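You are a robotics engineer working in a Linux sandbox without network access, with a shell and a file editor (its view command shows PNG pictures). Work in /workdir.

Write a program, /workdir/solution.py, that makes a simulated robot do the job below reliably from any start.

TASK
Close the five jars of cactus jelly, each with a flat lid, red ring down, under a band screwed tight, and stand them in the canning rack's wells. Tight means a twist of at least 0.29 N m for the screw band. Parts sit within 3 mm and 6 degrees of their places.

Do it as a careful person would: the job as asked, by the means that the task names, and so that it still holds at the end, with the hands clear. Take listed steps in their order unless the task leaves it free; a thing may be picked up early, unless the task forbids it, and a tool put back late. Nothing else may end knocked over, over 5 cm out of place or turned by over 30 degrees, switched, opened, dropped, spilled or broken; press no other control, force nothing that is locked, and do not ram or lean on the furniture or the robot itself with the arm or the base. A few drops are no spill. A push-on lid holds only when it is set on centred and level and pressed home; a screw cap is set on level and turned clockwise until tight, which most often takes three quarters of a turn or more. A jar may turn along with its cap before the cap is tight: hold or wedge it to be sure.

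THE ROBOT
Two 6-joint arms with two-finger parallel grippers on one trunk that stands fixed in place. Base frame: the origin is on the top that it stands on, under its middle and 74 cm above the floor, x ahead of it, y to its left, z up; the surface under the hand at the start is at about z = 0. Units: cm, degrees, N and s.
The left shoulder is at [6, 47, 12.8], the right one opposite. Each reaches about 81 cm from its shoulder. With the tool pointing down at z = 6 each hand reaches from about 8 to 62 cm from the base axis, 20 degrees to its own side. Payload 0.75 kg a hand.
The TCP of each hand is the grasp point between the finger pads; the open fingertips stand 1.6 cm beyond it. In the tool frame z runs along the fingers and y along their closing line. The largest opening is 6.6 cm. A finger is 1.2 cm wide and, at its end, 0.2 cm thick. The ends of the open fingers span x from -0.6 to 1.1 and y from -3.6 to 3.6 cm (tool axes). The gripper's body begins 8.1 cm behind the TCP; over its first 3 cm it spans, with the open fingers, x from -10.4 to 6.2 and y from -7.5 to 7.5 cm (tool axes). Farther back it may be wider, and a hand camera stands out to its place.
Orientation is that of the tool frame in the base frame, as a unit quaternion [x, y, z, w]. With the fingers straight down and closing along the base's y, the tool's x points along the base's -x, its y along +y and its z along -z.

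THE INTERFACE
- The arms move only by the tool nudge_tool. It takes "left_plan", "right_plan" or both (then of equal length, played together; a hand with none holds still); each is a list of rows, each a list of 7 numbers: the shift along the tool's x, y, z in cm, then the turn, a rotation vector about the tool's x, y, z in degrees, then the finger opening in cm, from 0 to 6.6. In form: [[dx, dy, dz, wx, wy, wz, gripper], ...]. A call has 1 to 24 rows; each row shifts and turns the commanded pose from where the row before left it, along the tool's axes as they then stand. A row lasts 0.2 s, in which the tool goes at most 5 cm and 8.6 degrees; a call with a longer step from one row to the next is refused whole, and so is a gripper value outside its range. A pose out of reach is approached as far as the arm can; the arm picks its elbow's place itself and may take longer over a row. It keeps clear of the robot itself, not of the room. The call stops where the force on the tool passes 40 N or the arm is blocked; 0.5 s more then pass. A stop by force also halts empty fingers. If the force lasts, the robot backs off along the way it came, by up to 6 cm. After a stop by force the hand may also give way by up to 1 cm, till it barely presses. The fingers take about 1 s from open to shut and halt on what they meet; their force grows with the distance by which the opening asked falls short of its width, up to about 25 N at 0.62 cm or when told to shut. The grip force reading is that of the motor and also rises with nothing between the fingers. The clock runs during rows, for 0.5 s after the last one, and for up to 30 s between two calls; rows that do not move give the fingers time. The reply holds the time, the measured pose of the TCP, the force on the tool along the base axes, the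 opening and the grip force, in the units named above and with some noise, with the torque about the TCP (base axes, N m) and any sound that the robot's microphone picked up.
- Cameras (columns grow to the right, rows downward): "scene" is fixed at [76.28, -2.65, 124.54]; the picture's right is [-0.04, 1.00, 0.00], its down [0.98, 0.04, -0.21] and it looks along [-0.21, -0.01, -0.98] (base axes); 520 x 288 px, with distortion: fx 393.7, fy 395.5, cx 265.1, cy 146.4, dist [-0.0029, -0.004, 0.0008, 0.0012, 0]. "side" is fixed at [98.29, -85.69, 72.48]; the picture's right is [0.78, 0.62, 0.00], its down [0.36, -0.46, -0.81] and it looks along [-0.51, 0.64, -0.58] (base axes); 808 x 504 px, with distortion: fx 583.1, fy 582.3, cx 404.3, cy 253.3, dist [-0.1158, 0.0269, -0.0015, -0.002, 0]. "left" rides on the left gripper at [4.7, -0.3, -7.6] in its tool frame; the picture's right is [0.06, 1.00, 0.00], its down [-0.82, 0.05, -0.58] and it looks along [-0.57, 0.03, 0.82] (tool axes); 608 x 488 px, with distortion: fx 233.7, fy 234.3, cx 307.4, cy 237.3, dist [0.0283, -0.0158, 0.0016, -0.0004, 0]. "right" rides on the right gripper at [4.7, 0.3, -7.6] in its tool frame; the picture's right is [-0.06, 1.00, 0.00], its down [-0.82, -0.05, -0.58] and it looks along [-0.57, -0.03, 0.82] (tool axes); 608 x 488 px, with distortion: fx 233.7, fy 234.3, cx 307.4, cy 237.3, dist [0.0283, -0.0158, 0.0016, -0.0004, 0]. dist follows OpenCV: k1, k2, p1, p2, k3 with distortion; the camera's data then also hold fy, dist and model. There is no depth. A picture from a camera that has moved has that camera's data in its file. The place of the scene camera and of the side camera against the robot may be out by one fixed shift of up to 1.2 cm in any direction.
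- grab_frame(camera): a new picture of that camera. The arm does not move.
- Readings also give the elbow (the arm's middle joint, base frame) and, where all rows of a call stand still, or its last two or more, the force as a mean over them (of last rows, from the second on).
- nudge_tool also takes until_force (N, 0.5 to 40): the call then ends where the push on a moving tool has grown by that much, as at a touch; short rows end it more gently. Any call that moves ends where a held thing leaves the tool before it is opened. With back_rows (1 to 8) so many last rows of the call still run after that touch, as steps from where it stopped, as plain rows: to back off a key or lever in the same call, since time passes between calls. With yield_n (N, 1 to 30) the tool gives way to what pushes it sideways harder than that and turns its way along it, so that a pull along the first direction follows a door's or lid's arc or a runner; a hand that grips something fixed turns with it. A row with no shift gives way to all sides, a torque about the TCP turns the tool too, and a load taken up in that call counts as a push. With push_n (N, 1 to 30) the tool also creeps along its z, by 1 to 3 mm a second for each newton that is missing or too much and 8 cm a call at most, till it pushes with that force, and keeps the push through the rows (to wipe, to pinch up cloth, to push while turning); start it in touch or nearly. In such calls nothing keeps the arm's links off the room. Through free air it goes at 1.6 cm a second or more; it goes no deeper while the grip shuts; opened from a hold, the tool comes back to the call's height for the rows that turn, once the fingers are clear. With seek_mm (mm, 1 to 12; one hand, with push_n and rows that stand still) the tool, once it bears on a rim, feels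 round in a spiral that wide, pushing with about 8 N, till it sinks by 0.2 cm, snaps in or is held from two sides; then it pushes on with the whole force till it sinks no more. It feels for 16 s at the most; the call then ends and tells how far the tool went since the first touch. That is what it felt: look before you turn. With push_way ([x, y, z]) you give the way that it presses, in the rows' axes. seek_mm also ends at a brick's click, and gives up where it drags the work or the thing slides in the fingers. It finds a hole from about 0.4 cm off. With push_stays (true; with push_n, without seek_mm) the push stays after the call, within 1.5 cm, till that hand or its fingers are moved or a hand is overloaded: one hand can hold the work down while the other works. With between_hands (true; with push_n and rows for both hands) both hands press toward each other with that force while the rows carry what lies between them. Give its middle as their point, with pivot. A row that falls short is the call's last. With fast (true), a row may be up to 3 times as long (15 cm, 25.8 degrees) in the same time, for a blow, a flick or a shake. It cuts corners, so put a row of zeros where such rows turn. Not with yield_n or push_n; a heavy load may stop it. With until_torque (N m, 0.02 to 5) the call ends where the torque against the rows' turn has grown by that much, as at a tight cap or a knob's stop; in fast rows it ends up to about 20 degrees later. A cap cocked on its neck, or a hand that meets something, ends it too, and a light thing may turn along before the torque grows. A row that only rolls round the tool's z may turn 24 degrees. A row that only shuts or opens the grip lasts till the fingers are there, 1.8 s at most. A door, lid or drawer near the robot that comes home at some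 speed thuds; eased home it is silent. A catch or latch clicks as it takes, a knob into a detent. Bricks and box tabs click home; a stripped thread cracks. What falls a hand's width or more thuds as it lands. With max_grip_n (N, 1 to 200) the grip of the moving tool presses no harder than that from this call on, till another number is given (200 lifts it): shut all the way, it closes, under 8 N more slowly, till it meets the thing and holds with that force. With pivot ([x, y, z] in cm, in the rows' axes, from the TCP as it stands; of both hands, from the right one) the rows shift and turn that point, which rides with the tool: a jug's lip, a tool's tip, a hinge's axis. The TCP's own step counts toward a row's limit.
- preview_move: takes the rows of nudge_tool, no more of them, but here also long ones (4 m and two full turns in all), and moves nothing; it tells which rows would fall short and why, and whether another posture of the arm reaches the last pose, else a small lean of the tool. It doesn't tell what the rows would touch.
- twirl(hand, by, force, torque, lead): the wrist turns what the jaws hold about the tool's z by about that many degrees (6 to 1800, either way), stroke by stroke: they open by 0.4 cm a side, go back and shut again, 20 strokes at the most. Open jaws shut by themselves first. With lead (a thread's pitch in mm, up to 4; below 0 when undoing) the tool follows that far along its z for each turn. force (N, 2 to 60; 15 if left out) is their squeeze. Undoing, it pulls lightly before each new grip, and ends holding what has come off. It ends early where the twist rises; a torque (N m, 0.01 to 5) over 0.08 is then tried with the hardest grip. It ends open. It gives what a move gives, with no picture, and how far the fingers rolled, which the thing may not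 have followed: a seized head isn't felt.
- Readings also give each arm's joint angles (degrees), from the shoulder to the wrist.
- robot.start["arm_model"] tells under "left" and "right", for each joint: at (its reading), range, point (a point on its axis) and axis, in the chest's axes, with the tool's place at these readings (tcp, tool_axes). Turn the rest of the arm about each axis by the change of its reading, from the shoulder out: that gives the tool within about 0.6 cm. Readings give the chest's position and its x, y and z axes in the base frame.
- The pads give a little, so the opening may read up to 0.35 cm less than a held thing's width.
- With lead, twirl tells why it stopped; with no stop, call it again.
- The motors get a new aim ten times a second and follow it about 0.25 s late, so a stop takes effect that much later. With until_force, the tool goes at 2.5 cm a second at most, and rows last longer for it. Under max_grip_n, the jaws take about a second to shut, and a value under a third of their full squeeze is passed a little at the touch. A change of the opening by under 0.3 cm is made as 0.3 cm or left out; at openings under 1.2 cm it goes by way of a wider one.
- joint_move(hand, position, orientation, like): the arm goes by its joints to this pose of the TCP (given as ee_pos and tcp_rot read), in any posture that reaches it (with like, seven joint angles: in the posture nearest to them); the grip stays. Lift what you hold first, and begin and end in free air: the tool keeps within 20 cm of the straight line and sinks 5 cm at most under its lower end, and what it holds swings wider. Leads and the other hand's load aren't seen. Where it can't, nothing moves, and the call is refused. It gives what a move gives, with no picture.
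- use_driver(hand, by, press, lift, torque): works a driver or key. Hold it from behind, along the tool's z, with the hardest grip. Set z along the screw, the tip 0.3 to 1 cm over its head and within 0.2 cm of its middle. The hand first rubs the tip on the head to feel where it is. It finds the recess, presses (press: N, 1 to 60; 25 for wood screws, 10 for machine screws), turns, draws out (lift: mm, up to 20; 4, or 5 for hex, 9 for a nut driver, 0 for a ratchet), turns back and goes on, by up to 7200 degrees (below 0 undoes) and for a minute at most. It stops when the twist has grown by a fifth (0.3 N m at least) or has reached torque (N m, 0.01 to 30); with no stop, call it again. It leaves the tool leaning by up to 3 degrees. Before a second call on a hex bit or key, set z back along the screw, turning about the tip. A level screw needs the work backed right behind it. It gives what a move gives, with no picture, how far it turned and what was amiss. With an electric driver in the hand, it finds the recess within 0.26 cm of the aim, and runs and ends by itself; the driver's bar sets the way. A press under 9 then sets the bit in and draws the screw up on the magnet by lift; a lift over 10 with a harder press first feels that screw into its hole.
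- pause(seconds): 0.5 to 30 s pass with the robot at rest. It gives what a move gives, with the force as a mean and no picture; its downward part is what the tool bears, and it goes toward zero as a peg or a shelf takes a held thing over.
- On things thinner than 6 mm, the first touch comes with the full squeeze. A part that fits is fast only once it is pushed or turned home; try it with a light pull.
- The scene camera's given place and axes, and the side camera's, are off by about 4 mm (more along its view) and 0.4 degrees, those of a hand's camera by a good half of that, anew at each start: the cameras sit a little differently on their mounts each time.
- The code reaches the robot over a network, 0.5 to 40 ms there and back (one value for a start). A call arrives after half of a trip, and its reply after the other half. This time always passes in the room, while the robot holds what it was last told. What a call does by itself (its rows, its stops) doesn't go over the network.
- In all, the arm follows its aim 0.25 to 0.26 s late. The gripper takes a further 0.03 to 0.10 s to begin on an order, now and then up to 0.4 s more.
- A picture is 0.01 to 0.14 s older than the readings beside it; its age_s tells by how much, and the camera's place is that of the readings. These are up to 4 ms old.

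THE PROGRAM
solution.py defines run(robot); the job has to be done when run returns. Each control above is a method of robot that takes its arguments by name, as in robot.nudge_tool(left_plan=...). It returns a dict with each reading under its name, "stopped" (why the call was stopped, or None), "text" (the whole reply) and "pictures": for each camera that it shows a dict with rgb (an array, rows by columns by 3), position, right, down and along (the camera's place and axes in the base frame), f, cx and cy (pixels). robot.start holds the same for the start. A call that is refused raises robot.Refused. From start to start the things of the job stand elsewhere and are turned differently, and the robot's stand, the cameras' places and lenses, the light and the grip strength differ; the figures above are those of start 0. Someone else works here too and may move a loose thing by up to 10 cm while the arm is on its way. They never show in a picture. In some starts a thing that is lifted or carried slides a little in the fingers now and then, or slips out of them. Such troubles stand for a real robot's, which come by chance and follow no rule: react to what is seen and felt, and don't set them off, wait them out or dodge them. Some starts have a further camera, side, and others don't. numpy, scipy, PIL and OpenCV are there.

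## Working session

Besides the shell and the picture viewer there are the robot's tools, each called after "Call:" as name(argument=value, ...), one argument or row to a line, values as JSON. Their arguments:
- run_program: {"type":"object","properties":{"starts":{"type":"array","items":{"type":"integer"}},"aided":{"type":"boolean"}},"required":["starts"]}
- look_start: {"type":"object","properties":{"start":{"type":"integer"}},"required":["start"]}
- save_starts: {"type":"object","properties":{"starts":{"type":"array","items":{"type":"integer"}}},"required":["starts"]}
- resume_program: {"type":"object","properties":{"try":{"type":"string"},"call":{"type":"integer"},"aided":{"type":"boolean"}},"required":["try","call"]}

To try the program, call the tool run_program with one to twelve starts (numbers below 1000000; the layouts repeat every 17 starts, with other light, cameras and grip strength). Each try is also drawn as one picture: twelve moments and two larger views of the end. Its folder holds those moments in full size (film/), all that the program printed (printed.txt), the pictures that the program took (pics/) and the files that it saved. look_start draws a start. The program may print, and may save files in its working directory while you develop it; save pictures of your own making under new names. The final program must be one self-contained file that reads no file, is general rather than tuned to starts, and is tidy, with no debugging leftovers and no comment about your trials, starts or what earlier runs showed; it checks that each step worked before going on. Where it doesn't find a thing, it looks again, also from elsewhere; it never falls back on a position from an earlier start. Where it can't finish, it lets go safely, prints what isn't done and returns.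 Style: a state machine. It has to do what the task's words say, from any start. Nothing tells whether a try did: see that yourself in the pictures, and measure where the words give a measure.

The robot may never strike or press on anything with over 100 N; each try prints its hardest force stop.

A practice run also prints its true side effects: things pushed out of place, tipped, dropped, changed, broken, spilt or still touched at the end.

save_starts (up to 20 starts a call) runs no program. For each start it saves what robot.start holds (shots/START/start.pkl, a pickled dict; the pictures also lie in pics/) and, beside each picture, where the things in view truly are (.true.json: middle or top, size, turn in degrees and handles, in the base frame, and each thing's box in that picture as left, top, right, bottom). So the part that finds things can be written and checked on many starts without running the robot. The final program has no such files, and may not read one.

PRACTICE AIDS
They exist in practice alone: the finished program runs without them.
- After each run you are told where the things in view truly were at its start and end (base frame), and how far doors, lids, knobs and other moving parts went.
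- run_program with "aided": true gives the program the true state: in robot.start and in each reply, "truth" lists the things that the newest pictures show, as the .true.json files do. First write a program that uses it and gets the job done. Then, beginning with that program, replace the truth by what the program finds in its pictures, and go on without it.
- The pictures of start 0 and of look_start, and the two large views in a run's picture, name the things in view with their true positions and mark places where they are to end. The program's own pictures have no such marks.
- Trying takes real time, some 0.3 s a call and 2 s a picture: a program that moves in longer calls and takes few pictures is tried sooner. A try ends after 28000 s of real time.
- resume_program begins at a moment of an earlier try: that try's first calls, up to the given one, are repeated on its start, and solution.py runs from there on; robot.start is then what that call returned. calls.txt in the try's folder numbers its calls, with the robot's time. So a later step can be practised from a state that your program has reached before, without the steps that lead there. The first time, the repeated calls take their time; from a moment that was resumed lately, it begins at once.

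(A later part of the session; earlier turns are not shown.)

Call:
run_program(
  starts=[278,279,280,281,282,283,284,285,286,287,288,289],
)

```text
start 278: the program ran to its end; ended at 1801 s after 1176 calls; force stops 0; side effects: none; picture: runs/134_start278/film.png
truly, at the start (base frame, cm): canning rack middle [50.8, -7.8, 1.9], turned 179.0 degrees; jelly jar middle [68.5, -52.8, 5.8], turned 59.0 degrees; flat lid middle [61.9, 13.1, 2.4], turned 90.0 degrees; jelly jar middle [62.6, -38.1, 5.8], turned -23.0 degrees; flat lid middle [62.0, 23.5, 2.4], turned 90.0 degrees; jelly jar middle [53.5, -42.6, 5.8], turned 92.0 degrees; flat lid middle [62.0, 33.9, 2.4], turned 90.0 degrees; jelly jar middle [40.4, -45.8, 5.8], turned 34.0 degrees; flat lid middle [62.0, 44.3, 2.4], turned 90.0 degrees; jelly jar middle [53.4, -53.4, 5.8], turned -39.0 degrees; flat lid middle [50.9, 18.3, 2.4], turned 90.0 degrees; screw band middle [39.9, 13.1, 1.8], turned 90.0 degrees; screw band middle [36.5, 24.0, 1.8], turned -25.0 degrees; screw band middle [48.9, 28.8, 1.8], turned 3.0 degrees; screw band middle [34.3, 44.5, 1.8], turned -87.0 degrees; screw band middle [45.5, 44.3, 1.8], turned 130.0 degrees
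truly, at the end (base frame, cm): canning rack middle [50.8, -7.8, 1.9], turned 179.0 degrees; jelly jar middle [45.9, -1.0, 5.6], turned 45.0 degrees; flat lid middle [50.9, -16.1, 10.4], turned -8.0 degrees; jelly jar middle [50.9, -16.1, 5.6], turned -60.0 degrees; flat lid middle [42.8, -10.3, 10.4], turned 57.0 degrees; jelly jar middle [58.8, -10.5, 5.6], turned 100.0 degrees; flat lid middle [55.8, -1.2, 10.4], turned 13.0 degrees; jelly jar middle [42.8, -10.3, 5.6], turned 65.0 degrees; flat lid middle [45.8, -1.0, 10.4], turned -16.0 degrees; jelly jar middle [55.8, -1.2, 5.6], turned -34.0 degrees; flat lid middle [58.8, -10.5, 10.4], turned 4.0 degrees; screw band middle [42.8, -10.3, 10.0], turned -8.0 degrees; screw band middle [58.8, -10.5, 10.0], turned 156.0 degrees; screw band middle [50.9, -16.1, 10.0], turned 167.0 degrees; screw band middle [55.8, -1.2, 10.0], turned 93.0 degrees; screw band middle [45.9, -1.0, 10.0], turned -71.0 degrees
Band 1 has taken a twist of 0.38 N m.
Trouble: stopped in row 9 (right hand): the held thing left the tool
Band 2 has taken a twist of 0.36 N m.
Band 3 has taken a twist of 0.44 N m.
Band 4 has taken a twist of 0.46 N m.
Band 5 has taken a twist of 0.48 N m.
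All jars stand closed in the rack.

start 279: the program ran to its end; ended at 1979 s after 1272 calls; force stops 0; side effects: none; picture: runs/134_start279/film.png
truly, at the start (base frame, cm): canning rack middle [49.3, -11.5, 1.9], turned 84.0 degrees; jelly jar middle [52.9, -35.5, 5.8], turned 135.0 degrees; flat lid middle [62.4, 11.2, 2.4], turned 88.0 degrees; jelly jar middle [67.9, -33.0, 5.8], turned -100.0 degrees; flat lid middle [62.7, 21.6, 2.4], turned 88.0 degrees; jelly jar middle [51.3, -53.7, 5.8], turned 16.0 degrees; flat lid middle [63.0, 32.0, 2.4], turned 88.0 degrees; jelly jar middle [42.1, -47.2, 5.8], turned 172.0 degrees; flat lid middle [63.3, 42.4, 2.4], turned 88.0 degrees; jelly jar middle [28.3, -37.9, 3.4], turned 91.0 degrees; flat lid middle [51.6, 16.7, 2.4], turned 88.0 degrees; screw band middle [39.5, 34.6, 1.8], turned 151.0 degrees; screw band middle [40.3, 13.5, 1.8], turned 47.0 degrees; screw band middle [50.6, 26.4, 1.8], turned 11.0 degrees; screw band middle [51.4, 47.2, 1.8], turned -169.0 degrees; screw band middle [52.2, 37.5, 1.8], turned 88.0 degrees
truly, at the end (base frame, cm): canning rack middle [49.4, -11.5, 1.9], turned 84.0 degrees; jelly jar middle [55.7, -16.9, 5.6], turned 52.0 degrees; flat lid middle [46.2, -19.1, 10.4], turned -19.0 degrees; jelly jar middle [46.2, -19.1, 5.6], turned -167.0 degrees; flat lid middle [56.8, -7.3, 10.4], turned 4.0 degrees; jelly jar middle [41.1, -10.8, 5.6], turned 38.0 degrees; flat lid middle [41.1, -10.8, 10.4], turned 43.0 degrees; jelly jar middle [56.8, -7.3, 5.6], turned -167.0 degrees; flat lid middle [47.8, -3.4, 10.4], turned -46.0 degrees; jelly jar middle [47.7, -3.5, 5.6], turned 107.0 degrees; flat lid middle [55.7, -16.9, 10.4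], turned -32.0 degrees; screw band middle [56.8, -7.3, 10.0], turned -31.0 degrees; screw band middle [55.7, -16.9, 10.0], turned -155.0 degrees; screw band middle [46.2, -19.1, 10.0], turned 158.0 degrees; screw band middle [47.7, -3.5, 10.0], turned -43.0 degrees; screw band middle [41.1, -10.8, 10.0], turned -65.0 degrees
Band 1 has taken a twist of 0.40 N m.
Band 2 has taken a twist of 0.38 N m.
Band 3 has taken a twist of 0.39 N m.
Band 4 has taken a twist of 0.42 N m.
Trouble: the right hand has no room to take the next part
Band 5 has taken a twist of 0.41 N m.
All jars stand closed in the rack.

start 280: the program ran to its end; ended at 2339 s after 1561 calls; force stops 0; side effects: none; picture: runs/134_start280/film.png
truly, at the start (base frame, cm): canning rack middle [54.5, -9.8, 1.9], turned 87.0 degrees; jelly jar middle [55.3, -52.2, 5.8], turned -106.0 degrees; flat lid middle [63.9, 11.5, 2.4], turned 90.0 degrees; jelly jar middle [57.1, -29.0, 5.8], turned 12.0 degrees; flat lid middle [63.8, 21.9, 2.4], turned 90.0 degrees; jelly jar middle [68.3, -33.8, 5.8], turned -177.0 degrees; flat lid middle [63.8, 32.3, 2.4], turned 90.0 degrees; jelly jar middle [42.1, -50.7, 5.8], turned 152.0 degrees; flat lid middle [63.7, 42.7, 2.4], turned 90.0 degrees; jelly jar middle [42.7, -33.0, 5.8], turned 167.0 degrees; flat lid middle [52.8, 16.7, 2.4], turned 90.0 degrees; screw band middle [41.9, 11.4, 1.8], turned 90.0 degrees; screw band middle [41.8, 21.8, 1.8], turned 90.0 degrees; screw band middle [41.8, 32.2, 1.8], turned 90.0 degrees; screw band middle [39.1, 44.2, 1.8], turned -120.0 degrees; screw band middle [52.7, 37.5, 1.8], turned 90.0 degrees
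truly, at the end (base frame, cm): canning rack middle [54.9, -9.9, 1.9], turned 88.0 degrees; jelly jar middle [46.7, -9.6, 5.6], turned -141.0 degrees; flat lid middle [33.8, 19.4, 0.7], turned -9.0 degrees; jelly jar middle [61.6, -5.2, 5.6], turned -23.0 degrees; flat lid middle [52.0, -17.7, 10.4], turned 4.0 degrees; jelly jar middle [52.0, -17.7, 5.6], turned 155.0 degrees; flat lid middle [61.5, -14.8, 10.4], turned 1.0 degrees; jelly jar middle [40.5, 10.3, 5.8], turned -124.0 degrees; flat lid middle [46.7, -9.7, 10.4], turned -30.0 degrees; jelly jar middle [61.5, -14.9, 5.6], turned 136.0 degrees; flat lid middle [61.6, -5.1, 10.4], turned 13.0 degrees; screw band middle [61.5, -14.9, 10.0], turned -109.0 degrees; screw band middle [61.6, -5.2, 10.0], turned -96.0 degrees; screw band middle [52.0, -17.7, 10.0], turned -96.0 degrees; screw band middle [39.1, 44.2, 1.8], turned -120.0 degrees; screw band middle [46.7, -9.6, 10.0], turned -119.0 degrees
Trouble: the fingers have missed the band's wall
Trouble: the band is not where it was
Band 1 has taken a twist of 0.37 N m.
Trouble: stopped in row 7 (left hand): the held thing left the tool
Band 2 has taken a twist of 0.39 N m.
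Trouble: stopped in row 9 (right hand): the held thing left the tool
Trouble: the lid is not where it was
Band 3 has taken a twist of 0.38 N m.
Band 4 has taken a twist of 0.42 N m.
Trouble: stopped in row 7 (left hand): the held thing left the tool
Trouble: a part is missing
Trouble: a part is missing
Trouble: a part is missing
Trouble: a part is missing
Trouble: a part is missing
Trouble: a part is missing
Trouble: a part is missing
Trouble: a part is missing
Trouble: a part is missing
Not done: 1 of the jars do not stand closed in the rack.

start 281: the program ran to its end; ended at 1326 s after 744 calls; force stops 0; side effects: none; picture: runs/134_start281/film.png
truly, at the start (base frame, cm): canning rack middle [44.7, -3.4, 1.9], turned 91.0 degrees; jelly jar middle [58.0, -49.3, 5.8], turned -140.0 degrees; flat lid middle [57.7, 17.5, 2.4], turned 88.0 degrees; jelly jar middle [60.8, -32.0, 5.8], turned -30.0 degrees; flat lid middle [58.0, 27.9, 2.4], turned 88.0 degrees; jelly jar middle [32.1, -32.5, 5.8], turned -136.0 degrees; flat lid middle [58.3, 38.3, 2.4], turned 88.0 degrees; jelly jar middle [47.2, -44.8, 5.8], turned 37.0 degrees; flat lid middle [58.6, 48.7, 2.4], turned 88.0 degrees; jelly jar middle [42.5, -24.7, 5.8], turned 4.0 degrees; flat lid middle [46.9, 23.0, 2.4], turned 88.0 degrees; screw band middle [35.8, 18.1, 1.8], turned 88.0 degrees; screw band middle [30.3, 27.6, 1.8], turned -171.0 degrees; screw band middle [48.7, 32.6, 1.8], turned -115.0 degrees; screw band middle [30.9, 51.9, 1.5], turned 7.0 degrees; screw band middle [46.2, 49.7, 1.8], turned -10.0 degrees
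truly, at the end (base frame, cm): canning rack middle [50.7, -1.0, 1.9], turned 72.0 degrees; jelly jar middle [58.0, -49.3, 5.8], turned -140.0 degrees; flat lid middle [40.7, 16.8, 1.4], turned -67.0 degrees; jelly jar middle [60.8, -32.0, 5.8], turned -30.0 degrees; flat lid middle [58.0, 27.9, 2.4], turned 88.0 degrees; jelly jar middle [40.7, 16.9, 6.2], turned 126.0 degrees; flat lid middle [58.3, 38.3, 2.4], turned 88.0 degrees; jelly jar middle [47.2, -44.8, 5.8], turned 37.0 degrees; flat lid middle [58.6, 48.7, 2.4], turned 88.0 degrees; jelly jar middle [58.5, 1.6, 5.6], turned 16.0 degrees; flat lid middle [58.5, 1.6, 10.4], turned -7.0 degrees; screw band middle [38.3, 37.2, 1.8], turned 112.0 degrees; screw band middle [58.5, 1.6, 10.0], turned 0.0 degrees; screw band middle [40.7, 16.9, 1.8], turned -104.0 degrees; screw band middle [30.9, 51.9, 1.5], turned 7.0 degrees; screw band middle [46.2, 49.7, 1.8], turned -10.0 degrees
Band 1 has taken a twist of 0.37 N m.
Band 2 has taken a twist of 0.43 N m.
Trouble: stopped in row 9 (left hand): the held thing left the tool
Trouble: the jar in work is not seen
Trouble: the well is not where it was
Trouble: the jar in work is not seen
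Trouble: the jar in work is not found
Trouble: the jar in work is not found
Trouble: the jar in work is not found
Trouble: the jar in work is not found
Trouble: the jar in work is not found
Not done: 4 of the jars do not stand closed in the rack.

start 282: the program ran to its end; ended at 1708 s after 1115 calls; force stops 8, the hardest at 40 N; side effects: cj band4 is still touched; picture: runs/134_start282/film.png
truly, at the start (base frame, cm): canning rack middle [54.2, -10.1, 1.9], turned -92.0 degrees; jelly jar middle [51.4, -40.3, 5.8], turned -9.0 degrees; flat lid middle [62.5, 12.6, 2.4], turned 89.0 degrees; jelly jar middle [66.1, -33.6, 5.8], turned -104.0 degrees; flat lid middle [62.7, 23.0, 2.4], turned 89.0 degrees; jelly jar middle [50.6, -28.2, 5.8], turned -177.0 degrees; flat lid middle [62.8, 33.4, 2.4], turned 89.0 degrees; jelly jar middle [48.5, -52.7, 5.8], turned -41.0 degrees; flat lid middle [63.0, 43.8, 2.4], turned 89.0 degrees; jelly jar middle [39.7, -29.9, 5.8], turned 45.0 degrees; flat lid middle [51.6, 18.0, 2.4], turned 89.0 degrees; screw band middle [40.5, 12.9, 1.8], turned 89.0 degrees; screw band middle [37.3, 22.1, 1.8], turned -100.0 degrees; screw band middle [51.7, 30.5, 1.8], turned 68.0 degrees; screw band middle [37.9, 46.8, 1.7], turned 27.0 degrees; screw band middle [53.0, 42.6, 1.8], turned -62.0 degrees
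truly, at the end (base frame, cm): canning rack middle [54.2, -10.1, 1.9], turned -92.0 degrees; jelly jar middle [37.2, 12.7, 7.1], turned 51.0 degrees; flat lid middle [56.6, -18.2, 10.4], turned 20.0 degrees; jelly jar middle [47.4, -14.8, 5.6], turned -136.0 degrees; flat lid middle [47.5, -14.8, 10.4], turned -4.0 degrees; jelly jar middle [62.6, -10.3, 5.6], turned 109.0 degrees; flat lid middle [36.7, 12.8, 11.9], turned 32.0 degrees; jelly jar middle [48.5, -52.7, 5.8], turned -41.0 degrees; flat lid middle [63.0, 43.8, 2.4], turned 89.0 degrees; jelly jar middle [56.6, -18.2, 5.6], turned 14.0 degrees; flat lid middle [62.6, -10.4, 10.4], turned 0.0 degrees; screw band middle [47.4, -14.8, 10.0], turned -82.0 degrees; screw band middle [62.6, -10.3, 10.0], turned 88.0 degrees; screw band middle [56.6, -18.2, 10.0], turned -109.0 degrees; screw band middle [37.8, 47.0, 1.7], turned 27.0 degrees; screw band middle [36.8, 12.8, 11.4], turned 134.0 degrees
Band 1 has taken a twist of 0.41 N m.
Band 2 has taken a twist of 0.44 N m.
Trouble: the fingers have missed the band's wall
Trouble: the band is not where it was
Band 3 has taken a twist of 0.40 N m.
Band 4 has taken a twist of 0.44 N m.
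Trouble: stopped in row 4 (left hand): the force on the tool passed its limit at 40 N (the readings are from after the stop)
Trouble: stopped in row 2 (left hand): the force on the tool passed its limit at 40 N (the readings are from after the stop)
Trouble: stopped in row 4 (left hand): the force on the tool passed its limit at 40 N (the readings are from after the stop)
Trouble: stopped in row 2 (left hand): the force on the tool passed its limit at 40 N (the readings are from after the stop)
Trouble: stopped in row 5 (left hand): the force on the tool passed its limit at 40 N (the readings are from after the stop)
Trouble: the closed jar has stayed in the fingers
Trouble: the closed jar has stayed in the fingers
Trouble: the closed jar has stayed in the fingers
Trouble: the closed jar has stayed in the fingers
Trouble: the closed jar has stayed in the fingers
Trouble: the closed jar has stayed in the fingers
Trouble: the closed jar has stayed in the fingers
Not done: 2 of the jars do not stand closed in the rack.

start 283: the program ran to its end; ended at 2353 s after 1541 calls; force stops 0; side effects: none; picture: runs/134_start283/film.png
truly, at the start (base frame, cm): canning rack middle [53.7, -10.9, 1.9], turned 87.0 degrees; jelly jar middle [64.4, -47.9, 5.8], turned 137.0 degrees; flat lid middle [65.1, 10.1, 2.4], turned 91.0 degrees; jelly jar middle [59.3, -36.6, 5.8], turned 138.0 degrees; flat lid middle [65.0, 20.5, 2.4], turned 91.0 degrees; jelly jar middle [51.9, -53.3, 5.8], turned -60.0 degrees; flat lid middle [64.8, 30.9, 2.4], turned 91.0 degrees; jelly jar middle [27.4, -53.0, 3.4], turned 97.0 degrees; flat lid middle [64.7, 41.3, 2.4], turned 91.0 degrees; jelly jar middle [41.9, -37.3, 5.8], turned 129.0 degrees; flat lid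 middle [54.0, 15.2, 2.4], turned 91.0 degrees; screw band middle [43.1, 9.8, 1.8], turned 91.0 degrees; screw band middle [43.0, 20.2, 1.8], turned 91.0 degrees; screw band middle [42.8, 30.6, 1.8], turned 91.0 degrees; screw band middle [39.1, 45.8, 1.5], turned -143.0 degrees; screw band middle [52.1, 43.4, 1.8], turned -2.0 degrees
truly, at the end (base frame, cm): canning rack middle [53.6, -10.9, 1.9], turned 88.0 degrees; jelly jar middle [60.5, -6.2, 5.6], turned 154.0 degrees; flat lid middle [51.3, -3.0, 10.4], turned -6.0 degrees; jelly jar middle [60.1, -15.9, 5.6], turned 86.0 degrees; flat lid middle [50.8, -18.5, 10.4], turned -12.0 degrees; jelly jar middle [45.4, -10.6, 5.6], turned -119.0 degrees; flat lid middle [60.5, -6.2, 10.4], turned -6.0 degrees; jelly jar middle [51.3, -3.0, 5.6], turned -160.0 degrees; flat lid middle [45.4, -10.6, 10.4], turned -70.0 degrees; jelly jar middle [50.8, -18.5, 5.6], turned 75.0 degrees; flat lid middle [60.0, -15.9, 10.4], turned -2.0 degrees; screw band middle [50.8, -18.5, 10.0], turned -92.0 degrees; screw band middle [60.1, -15.9, 10.0], turned -100.0 degrees; screw band middle [60.5, -6.2, 10.0], turned -88.0 degrees; screw band middle [51.3, -3.0, 10.0], turned -33.0 degrees; screw band middle [45.4, -10.6, 10.0], turned 101.0 degrees
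Trouble: stopped in row 4 (left hand): the held thing left the tool
Band 1 has taken a twist of 0.42 N m.
Band 2 has taken a twist of 0.45 N m.
Band 3 has taken a twist of 0.37 N m.
Trouble: the lid does not sit in the fingers as it should
Band 4 has taken a twist of 0.37 N m.
Trouble: the closed jar is not where it was
Trouble: the jar has stayed in the fingers
Trouble: the jar has stayed in the fingers
Trouble: the jar has stayed in the fingers
Trouble: the jar has stayed in the fingers
Trouble: a part is missing
Trouble: a part is missing
Trouble: a part is missing
Trouble: stopped in row 5 (left hand): the held thing left the tool
Band 5 has taken a twist of 0.38 N m.
All jars stand closed in the rack.

start 284: the program ran to its end; ended at 1668 s after 1109 calls; force stops 0; side effects: none; picture: runs/134_start284/film.png
truly, at the start (base frame, cm): canning rack middle [50.8, -9.2, 1.9], turned 88.0 degrees; jelly jar middle [41.2, -51.4, 5.8], turned 49.0 degrees; flat lid middle [64.3, 10.4, 2.4], turned 89.0 degrees; jelly jar middle [54.8, -30.5, 5.8], turned 55.0 degrees; flat lid middle [64.5, 20.8, 2.4], turned 89.0 degrees; jelly jar middle [55.0, -47.6, 5.8], turned -89.0 degrees; flat lid middle [64.7, 31.2, 2.4], turned 89.0 degrees; jelly jar middle [43.8, -41.7, 5.8], turned -179.0 degrees; flat lid middle [64.9, 41.6, 2.4], turned 89.0 degrees; jelly jar middle [65.5, -44.2, 5.8], turned 79.0 degrees; flat lid middle [53.4, 15.8, 2.4], turned 89.0 degrees; screw band middle [42.3, 10.8, 1.8], turned 89.0 degrees; screw band middle [53.0, 27.1, 1.8], turned 83.0 degrees; screw band middle [37.6, 23.2, 1.8], turned -167.0 degrees; screw band middle [41.3, 36.7, 1.8], turned 45.0 degrees; screw band middle [53.8, 36.6, 1.8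], turned 89.0 degrees
truly, at the end (base frame, cm): canning rack middle [51.1, -8.9, 1.9], turned 87.0 degrees; jelly jar middle [42.8, -8.6, 5.6], turned 2.0 degrees; flat lid middle [42.8, -8.6, 10.4], turned -20.0 degrees; jelly jar middle [57.6, -14.2, 5.6], turned 18.0 degrees; flat lid middle [58.2, -4.3, 10.4], turned -1.0 degrees; jelly jar middle [48.9, -0.8, 5.6], turned -84.0 degrees; flat lid middle [48.1, -16.8, 10.4], turned -54.0 degrees; jelly jar middle [58.1, -4.3, 5.6], turned -161.0 degrees; flat lid middle [48.8, -0.8, 10.4], turned 13.0 degrees; jelly jar middle [48.1, -16.8, 5.6], turned 43.0 degrees; flat lid middle [57.7, -14.1, 10.4], turned 18.0 degrees; screw band middle [58.1, -4.3, 10.0], turned -68.0 degrees; screw band middle [48.1, -16.8, 10.0], turned -152.0 degrees; screw band middle [57.6, -14.2, 10.0], turned 27.0 degrees; screw band middle [48.9, -0.8, 10.0], turned -121.0 degrees; screw band middle [42.8, -8.6, 10.0], turned -137.0 degrees
Band 1 has taken a twist of 0.42 N m.
Band 2 has taken a twist of 0.47 N m.
Band 3 has taken a twist of 0.38 N m.
Band 4 has taken a twist of 0.43 N m.
Band 5 has taken a twist of 0.37 N m.
All jars stand closed in the rack.

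start 285: the program ran to its end; ended at 1534 s after 992 calls; force stops 0; side effects: none; picture: runs/134_start285/film.png
truly, at the start (base frame, cm): canning rack middle [57.1, -9.4, 1.9], turned 179.0 degrees; jelly jar middle [53.3, -39.3, 5.8], turned 122.0 degrees; flat lid middle [64.0, 11.0, 2.4], turned 93.0 degrees; jelly jar middle [67.5, -29.2, 5.8], turned -5.0 degrees; flat lid middle [63.5, 21.4, 2.4], turned 93.0 degrees; jelly jar middle [48.1, -49.1, 5.8], turned -86.0 degrees; flat lid middle [62.9, 31.8, 2.4], turned 93.0 degrees; jelly jar middle [64.1, -38.1, 5.8], turned -3.0 degrees; flat lid middle [62.4, 42.2, 2.4], turned 93.0 degrees; jelly jar middle [57.0, -52.0, 5.8], turned -179.0 degrees; flat lid middle [52.8, 15.6, 2.4], turned 93.0 degrees; screw band middle [42.1, 9.9, 1.8], turned 93.0 degrees; screw band middle [36.5, 20.2, 1.8], turned 110.0 degrees; screw band middle [34.7, 31.0, 1.7], turned -168.0 degrees; screw band middle [40.4, 41.0, 1.8], turned 93.0 degrees; screw band middle [51.9, 41.0, 1.8], turned 18.0 degrees
truly, at the end (base frame, cm): canning rack middle [54.6, -6.4, 1.9], turned 178.0 degrees; jelly jar middle [54.5, -14.7, 5.6], turned 133.0 degrees; flat lid middle [62.5, -9.0, 10.4], turned 55.0 degrees; jelly jar middle [59.7, 0.1, 5.6], turned -25.0 degrees; flat lid middle [54.5, -14.6, 10.4], turned 2.0 degrees; jelly jar middle [40.8, 8.6, 5.8], turned -44.0 degrees; flat lid middle [52.2, 23.7, 1.2], turned 56.0 degrees; jelly jar middle [62.5, -9.1, 5.6], turned -4.0 degrees; flat lid middle [62.4, 42.2, 2.4], turned 93.0 degrees; jelly jar middle [57.0, -52.0, 5.8], turned -179.0 degrees; flat lid middle [59.7, 0.1, 10.4], turned 28.0 degrees; screw band middle [62.5,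 -9.1, 10.0], turned -71.0 degrees; screw band middle [59.7, 0.1, 10.0], turned -46.0 degrees; screw band middle [54.5, -14.7, 10.0], turned 6.0 degrees; screw band middle [40.4, 41.0, 1.8], turned 93.0 degrees; screw band middle [51.9, 41.0, 1.8], turned 18.0 degrees
Trouble: the jar is not where it was
Trouble: the jar is not where it was
Band 1 has taken a twist of 0.46 N m.
Band 2 has taken a twist of 0.37 N m.
Trouble: stopped in row 5 (right hand): the held thing left the tool
Band 3 has taken a twist of 0.43 N m.
Trouble: stopped in row 1 (left hand): the held thing left the tool
Trouble: the fingers have missed the lid
Trouble: stopped in row 9 (left hand): the held thing left the tool
Trouble: the fingers have missed the lid
Trouble: the fingers have missed the lid
Trouble: the fingers have missed the lid
Trouble: stopped in row 4 (left hand): the held thing left the tool
Trouble: the fingers have missed the lid
Trouble: the fingers have missed the lid
Not done: 2 of the jars do not stand closed in the rack.

start 286: the program ran to its end; ended at 1513 s after 984 calls; force stops 21, the hardest at 40 N; side effects: cj band4 is still touched; picture: runs/134_start286/film.png
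truly, at the start (base frame, cm): canning rack middle [52.3, -9.3, 1.9], turned 90.0 degrees; jelly jar middle [66.2, -43.1, 5.8], turned 3.0 degrees; flat lid middle [65.0, 10.9, 2.4], turned 93.0 degrees; jelly jar middle [38.0, -39.9, 5.8], turned 80.0 degrees; flat lid middle [64.5, 21.3, 2.4], turned 93.0 degrees; jelly jar middle [62.5, -32.6, 5.8], turned -13.0 degrees; flat lid middle [63.9, 31.7, 2.4], turned 93.0 degrees; jelly jar middle [46.1, -50.8, 5.8], turned -35.0 degrees; flat lid middle [63.4, 42.1, 2.4], turned 93.0 degrees; jelly jar middle [50.7, -29.7, 5.8], turned 139.0 degrees; flat lid middle [53.8, 15.5, 2.4], turned 93.0 degrees; screw band middle [43.0, 9.8, 1.8], turned 93.0 degrees; screw band middle [42.5, 20.2, 1.8], turned 93.0 degrees; screw band middle [38.8, 31.3, 1.8], turned -64.0 degrees; screw band middle [39.7, 46.2, 1.6], turned 138.0 degrees; screw band middle [53.9, 41.8, 1.8], turned -169.0 degrees
truly, at the end (base frame, cm): canning rack middle [52.2, -9.2, 1.9], turned 90.0 degrees; jelly jar middle [56.4, -1.5, 8.6], turned -8.0 degrees; flat lid middle [64.9, 10.9, 2.4], turned 93.0 degrees; jelly jar middle [43.9, -9.3, 5.6], turned 33.0 degrees; flat lid middle [49.8, -17.1, 10.4], turned -16.0 degrees; jelly jar middle [49.7, -17.1, 5.6], turned -77.0 degrees; flat lid middle [43.9, -9.4, 10.4], turned -11.0 degrees; jelly jar middle [46.2, -50.8, 5.8], turned -35.0 degrees; flat lid middle [54.0, 1.2, 11.9], turned -9.0 degrees; jelly jar middle [58.8, -14.1, 5.6], turned 82.0 degrees; flat lid middle [58.8, -14.1, 10.4], turned 0.0 degrees; screw band middle [43.9, -9.3, 10.0], turned -76.0 degrees; screw band middle [58.8, -14.1, 10.0], turned -86.0 degrees; screw band middle [49.7, -17.1, 10.0], turned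 94.0 degrees; screw band middle [39.7, 46.3, 1.6], turned 138.0 degrees; screw band middle [54.2, 0.9, 11.7], turned -3.0 degrees
Band 1 has taken a twist of 0.42 N m.
Band 2 has taken a twist of 0.42 N m.
Band 3 has taken a twist of 0.39 N m.
Band 4 has taken a twist of 0.41 N m.
Trouble: stopped in row 4 (left hand): the force on the tool passed its limit at 40 N (the readings are from after the stop)
Trouble: stopped in row 4 (left hand): the force on the tool passed its limit at 40 N (the readings are from after the stop)
Trouble: stopped in row 5 (left hand): the force on the tool passed its limit at 40 N (the readings are from after the stop)
Trouble: stopped in row 4 (left hand): the force on the tool passed its limit at 40 N (the readings are from after the stop)
Trouble: stopped in row 5 (left hand): the force on the tool passed its limit at 40 N (the readings are from after the stop)
Trouble: stopped in row 3 (left hand): the force on the tool passed its limit at 40 N (the readings are from after the stop)
Trouble: stopped in row 4 (left hand): the force on the tool passed its limit at 40 N (the readings are from after the stop)
Trouble: stopped in row 4 (left hand): the force on the tool passed its limit at 40 N (the readings are from after the stop)
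Trouble: stopped in row 4 (left hand): the force on the tool passed its limit at 40 N (the readings are from after the stop)
Trouble: stopped in row 2 (left hand): the force on the tool passed its limit at 40 N (the readings are from after the stop)
Trouble: stopped in row 5 (left hand): the force on the tool passed its limit at 40 N (the readings are from after the stop)
Trouble: stopped in row 5 (left hand): the force on the tool passed its limit at 40 N (the readings are from after the stop)
Not done: 2 of the jars do not stand closed in the rack.

start 287: the program ran to its end; ended at 1772 s after 1178 calls; force stops 0; side effects: none; picture: runs/134_start287/film.png
truly, at the start (base frame, cm): canning rack middle [47.9, -4.5, 1.9], turned 91.0 degrees; jelly jar middle [31.8, -34.9, 5.8], turned 115.0 degrees; flat lid middle [60.5, 16.0, 2.4], turned 93.0 degrees; jelly jar middle [47.0, -23.3, 5.8], turned -22.0 degrees; flat lid middle [60.1, 26.4, 2.4], turned 93.0 degrees; jelly jar middle [56.6, -48.6, 5.8], turned -134.0 degrees; flat lid middle [59.6, 36.8, 2.4], turned 93.0 degrees; jelly jar middle [44.9, -58.4, 3.4], turned -177.0 degrees; flat lid middle [59.1, 47.2, 2.4], turned 93.0 degrees; jelly jar middle [33.1, -58.5, 3.4], turned 1.0 degrees; flat lid middle [49.3, 20.7, 2.4], turned 93.0 degrees; screw band middle [38.5, 15.0, 1.8], turned 93.0 degrees; screw band middle [38.1, 25.4, 1.8], turned 93.0 degrees; screw band middle [37.8, 38.3, 1.8], turned 86.0 degrees; screw band middle [30.8, 51.1, 1.4], turned -2.0 degrees; screw band middle [41.9, 49.5, 1.8], turned 67.0 degrees
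truly, at the end (base frame, cm): canning rack middle [47.9, -4.5, 1.9], turned 91.0 degrees; jelly jar middle [54.7, -9.1, 5.6], turned 97.0 degrees; flat lid middle [54.7, -9.2, 10.4], turned 40.0 degrees; jelly jar middle [54.6, 0.6, 5.6], turned -70.0 degrees; flat lid middle [45.4, -12.5, 10.4], turned -17.0 degrees; jelly jar middle [45.4, -12.5, 5.6], turned -174.0 degrees; flat lid middle [45.1, 3.4, 10.4], turned 49.0 degrees; jelly jar middle [45.0, 3.4, 5.6], turned -8.0 degrees; flat lid middle [39.7, -4.8, 10.4], turned -14.0 degrees; jelly jar middle [39.7, -4.8, 5.6], turned 46.0 degrees; flat lid middle [54.7, 0.6, 10.4], turned 16.0 degrees; screw band middle [45.4, -12.5, 10.0], turned -82.0 degrees; screw band middle [54.6, 0.6, 10.0], turned -83.0 degrees; screw band middle [54.7, -9.1, 10.0], turned -77.0 degrees; screw band middle [39.7, -4.8, 10.0], turned 146.0 degrees; screw band middle [45.0, 3.4, 10.0], turned -92.0 degrees
Band 1 has taken a twist of 0.47 N m.
Band 2 has taken a twist of 0.41 N m.
Band 3 has taken a twist of 0.44 N m.
Band 4 has taken a twist of 0.46 N m.
Trouble: the jar has stayed in the fingers
Band 5 has taken a twist of 0.39 N m.
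All jars stand closed in the rack.

start 288: the program ran to its end; ended at 1713 s after 1125 calls; force stops 1, the hardest at 40 N; side effects: none; picture: runs/134_start288/film.png
truly, at the start (base frame, cm): canning rack middle [48.7, -11.3, 1.9], turned 92.0 degrees; jelly jar middle [55.6, -53.9, 5.8], turned 127.0 degrees; flat lid middle [62.5, 8.7, 2.4], turned 88.0 degrees; jelly jar middle [69.2, -29.4, 5.8], turned 64.0 degrees; flat lid middle [62.9, 19.1, 2.4], turned 88.0 degrees; jelly jar middle [59.1, -32.8, 5.8], turned -78.0 degrees; flat lid middle [63.3, 29.5, 2.4], turned 88.0 degrees; jelly jar middle [37.7, -51.6, 5.8], turned -97.0 degrees; flat lid middle [63.7, 39.9, 2.4], turned 88.0 degrees; jelly jar middle [44.3, -39.1, 5.8], turned 75.0 degrees; flat lid middle [51.7, 14.4, 2.4], turned 88.0 degrees; screw band middle [40.5, 9.6, 1.8], turned 88.0 degrees; screw band middle [38.5, 21.0, 1.8], turned 85.0 degrees; screw band middle [41.1, 31.7, 1.8], turned 89.0 degrees; screw band middle [38.9, 42.1, 1.8], turned -118.0 degrees; screw band middle [53.2, 45.3, 1.7], turned 24.0 degrees
truly, at the end (base frame, cm): canning rack middle [48.7, -11.3, 1.9], turned 92.0 degrees; jelly jar middle [40.6, -11.5, 5.6], turned 87.0 degrees; flat lid middle [55.7, -16.0, 10.4], turned -27.0 degrees; jelly jar middle [55.4, -6.2, 5.6], turned 21.0 degrees; flat lid middle [46.1, -3.4, 10.4], turned -8.0 degrees; jelly jar middle [46.0, -3.3, 5.6], turned -128.0 degrees; flat lid middle [46.4, -19.4, 10.4], turned -24.0 degrees; jelly jar middle [46.4, -19.4, 5.6], turned -151.0 degrees; flat lid middle [40.6, -11.5, 10.4], turned -40.0 degrees; jelly jar middle [55.7, -16.0, 5.6], turned -3.0 degrees; flat lid middle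 [55.4, -6.2, 10.4], turned -13.0 degrees; screw band middle [55.7, -16.0, 10.0], turned -113.0 degrees; screw band middle [46.0, -3.3, 10.0], turned -92.0 degrees; screw band middle [55.4, -6.2, 10.0], turned -121.0 degrees; screw band middle [46.4, -19.4, 10.0], turned 0.0 degrees; screw band middle [40.6, -11.5, 10.0], turned 154.0 degrees
Trouble: stopped in row 5 (right hand): the held thing left the tool
Trouble: stopped in row 10 (left hand): the force on the tool passed its limit at 40 N (the readings are from after the stop)
Band 1 has taken a twist of 0.40 N m.
Band 2 has taken a twist of 0.42 N m.
Trouble: the lid does not sit in the fingers as it should
Band 3 has taken a twist of 0.42 N m.
Band 4 has taken a twist of 0.44 N m.
Band 5 has taken a twist of 0.39 N m.
All jars stand closed in the rack.

start 289: the program ran to its end; ended at 1806 s after 1191 calls; force stops 0; side effects: none; picture: runs/134_start289/film.png
truly, at the start (base frame, cm): canning rack middle [45.5, -4.0, 1.9], turned 92.0 degrees; jelly jar middle [60.8, -47.2, 5.8], turned -63.0 degrees; flat lid middle [59.2, 17.0, 2.4], turned 89.0 degrees; jelly jar middle [55.9, -27.6, 5.8], turned 163.0 degrees; flat lid middle [59.3, 27.4, 2.4], turned 89.0 degrees; jelly jar middle [45.8, -31.3, 5.8], turned 0.0 degrees; flat lid middle [59.4, 37.8, 2.4], turned 89.0 degrees; jelly jar middle [32.1, -56.2, 3.4], turned 2.0 degrees; flat lid middle [59.5, 48.2, 2.4], turned 89.0 degrees; jelly jar middle [35.0, -34.8, 5.8], turned -8.0 degrees; flat lid middle [48.2, 22.3, 2.4], turned 89.0 degrees; screw band middle [37.2, 17.2, 1.8], turned 89.0 degrees; screw band middle [35.6, 28.2, 1.8], turned -80.0 degrees; screw band middle [37.4, 38.0, 1.8], turned 89.0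 degrees; screw band middle [32.9, 51.1, 1.5], turned 91.0 degrees; screw band middle [48.5, 44.2, 1.8], turned 45.0 degrees
truly, at the end (base frame, cm): canning rack middle [45.5, -4.0, 1.9], turned 92.0 degrees; jelly jar middle [42.8, 3.9, 5.6], turned -35.0 degrees; flat lid middle [52.1, 1.3, 10.4], turned 28.0 degrees; jelly jar middle [43.4, -11.9, 5.6], turned 92.0 degrees; flat lid middle [43.4, -11.9, 10.4], turned -31.0 degrees; jelly jar middle [52.1, 1.2, 5.6], turned 27.0 degrees; flat lid middle [42.7, 3.9, 10.4], turned 44.0 degrees; jelly jar middle [37.3, -4.4, 5.6], turned -168.0 degrees; flat lid middle [37.3, -4.4, 10.4], turned -33.0 degrees; jelly jar middle [52.5, -8.5, 5.6], turned 2.0 degrees; flat lid middle [52.6, -8.5, 10.4], turned 12.0 degrees; screw band middle [52.1, 1.2, 10.0], turned -50.0 degrees; screw band middle [52.5, -8.5, 10.0], turned 114.0 degrees; screw band middle [43.4, -11.9, 10.0], turned -128.0 degrees; screw band middle [37.3, -4.4, 10.0], turned -133.0 degrees; screw band middle [42.8, 3.9, 10.0], turned -102.0 degrees
Band 1 has taken a twist of 0.40 N m.
Band 2 has taken a twist of 0.40 N m.
Band 3 has taken a twist of 0.45 N m.
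Trouble: the closed jar is not where it was
Band 4 has taken a twist of 0.38 N m.
Band 5 has taken a twist of 0.38 N m.
All jars stand closed in the rack.
```

```bash
cd /workdir; cmp solution.py w/clean_134.py && echo same; ls runs | tail -15; wc -l solution.py src/*.py
```

```text
same
131_start272
132_start272
133_start272
134_start278
134_start279
134_start280
134_start281
134_start282
134_start283
134_start284
134_start285
134_start286
134_start287
134_start288
134_start289
  2585 solution.py
    96 src/a_base.py
   428 src/b_vision.py
   489 src/c_arm.py
   106 src/d_find.py
   188 src/e_room.py
  1358 src/f_job.py
    72 src/z_dev.py
  5322 total
```

```bash
cd /workdir; for s in 282 286; do echo == $s; cat runs/134_start$s/printed.txt | tail -40; wc -l runs/134_start$s/calls.txt; done
```

```text
== 282
Band 1 has taken a twist of 0.41 N m.
Band 2 has taken a twist of 0.44 N m.
Trouble: the fingers have missed the band's wall
Trouble: the band is not where it was
Band 3 has taken a twist of 0.40 N m.
Band 4 has taken a twist of 0.44 N m.
Trouble: stopped in row 4 (left hand): the force on the tool passed its limit at 40 N (the readings are from after the stop)
Trouble: stopped in row 2 (left hand): the force on the tool passed its limit at 40 N (the readings are from after the stop)
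Trouble: stopped in row 4 (left hand): the force on the tool passed its limit at 40 N (the readings are from after the stop)
Trouble: stopped in row 2 (left hand): the force on the tool passed its limit at 40 N (the readings are from after the stop)
Trouble: stopped in row 5 (left hand): the force on the tool passed its limit at 40 N (the readings are from after the stop)
Trouble: the closed jar has stayed in the fingers
Trouble: the closed jar has stayed in the fingers
Trouble: the closed jar has stayed in the fingers
Trouble: the closed jar has stayed in the fingers
Trouble: the closed jar has stayed in the fingers
Trouble: the closed jar has stayed in the fingers
Trouble: the closed jar has stayed in the fingers
Not done: 2 of the jars do not stand closed in the rack.
1115 runs/134_start282/calls.txt
== 286
Band 1 has taken a twist of 0.42 N m.
Band 2 has taken a twist of 0.42 N m.
Band 3 has taken a twist of 0.39 N m.
Band 4 has taken a twist of 0.41 N m.
Trouble: stopped in row 4 (left hand): the force on the tool passed its limit at 40 N (the readings are from after the stop)
Trouble: stopped in row 4 (left hand): the force on the tool passed its limit at 40 N (the readings are from after the stop)
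Trouble: stopped in row 5 (left hand): the force on the tool passed its limit at 40 N (the readings are from after the stop)
Trouble: stopped in row 4 (left hand): the force on the tool passed its limit at 40 N (the readings are from after the stop)
Trouble: stopped in row 5 (left hand): the force on the tool passed its limit at 40 N (the readings are from after the stop)
Trouble: stopped in row 3 (left hand): the force on the tool passed its limit at 40 N (the readings are from after the stop)
Trouble: stopped in row 4 (left hand): the force on the tool passed its limit at 40 N (the readings are from after the stop)
Trouble: stopped in row 4 (left hand): the force on the tool passed its limit at 40 N (the readings are from after the stop)
Trouble: stopped in row 4 (left hand): the force on the tool passed its limit at 40 N (the readings are from after the stop)
Trouble: stopped in row 2 (left hand): the force on the tool passed its limit at 40 N (the readings are from after the stop)
Trouble: stopped in row 5 (left hand): the force on the tool passed its limit at 40 N (the readings are from after the stop)
Trouble: stopped in row 5 (left hand): the force on the tool passed its limit at 40 N (the readings are from after the stop)
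Not done: 2 of the jars do not stand closed in the rack.
984 runs/134_start286/calls.txt
```

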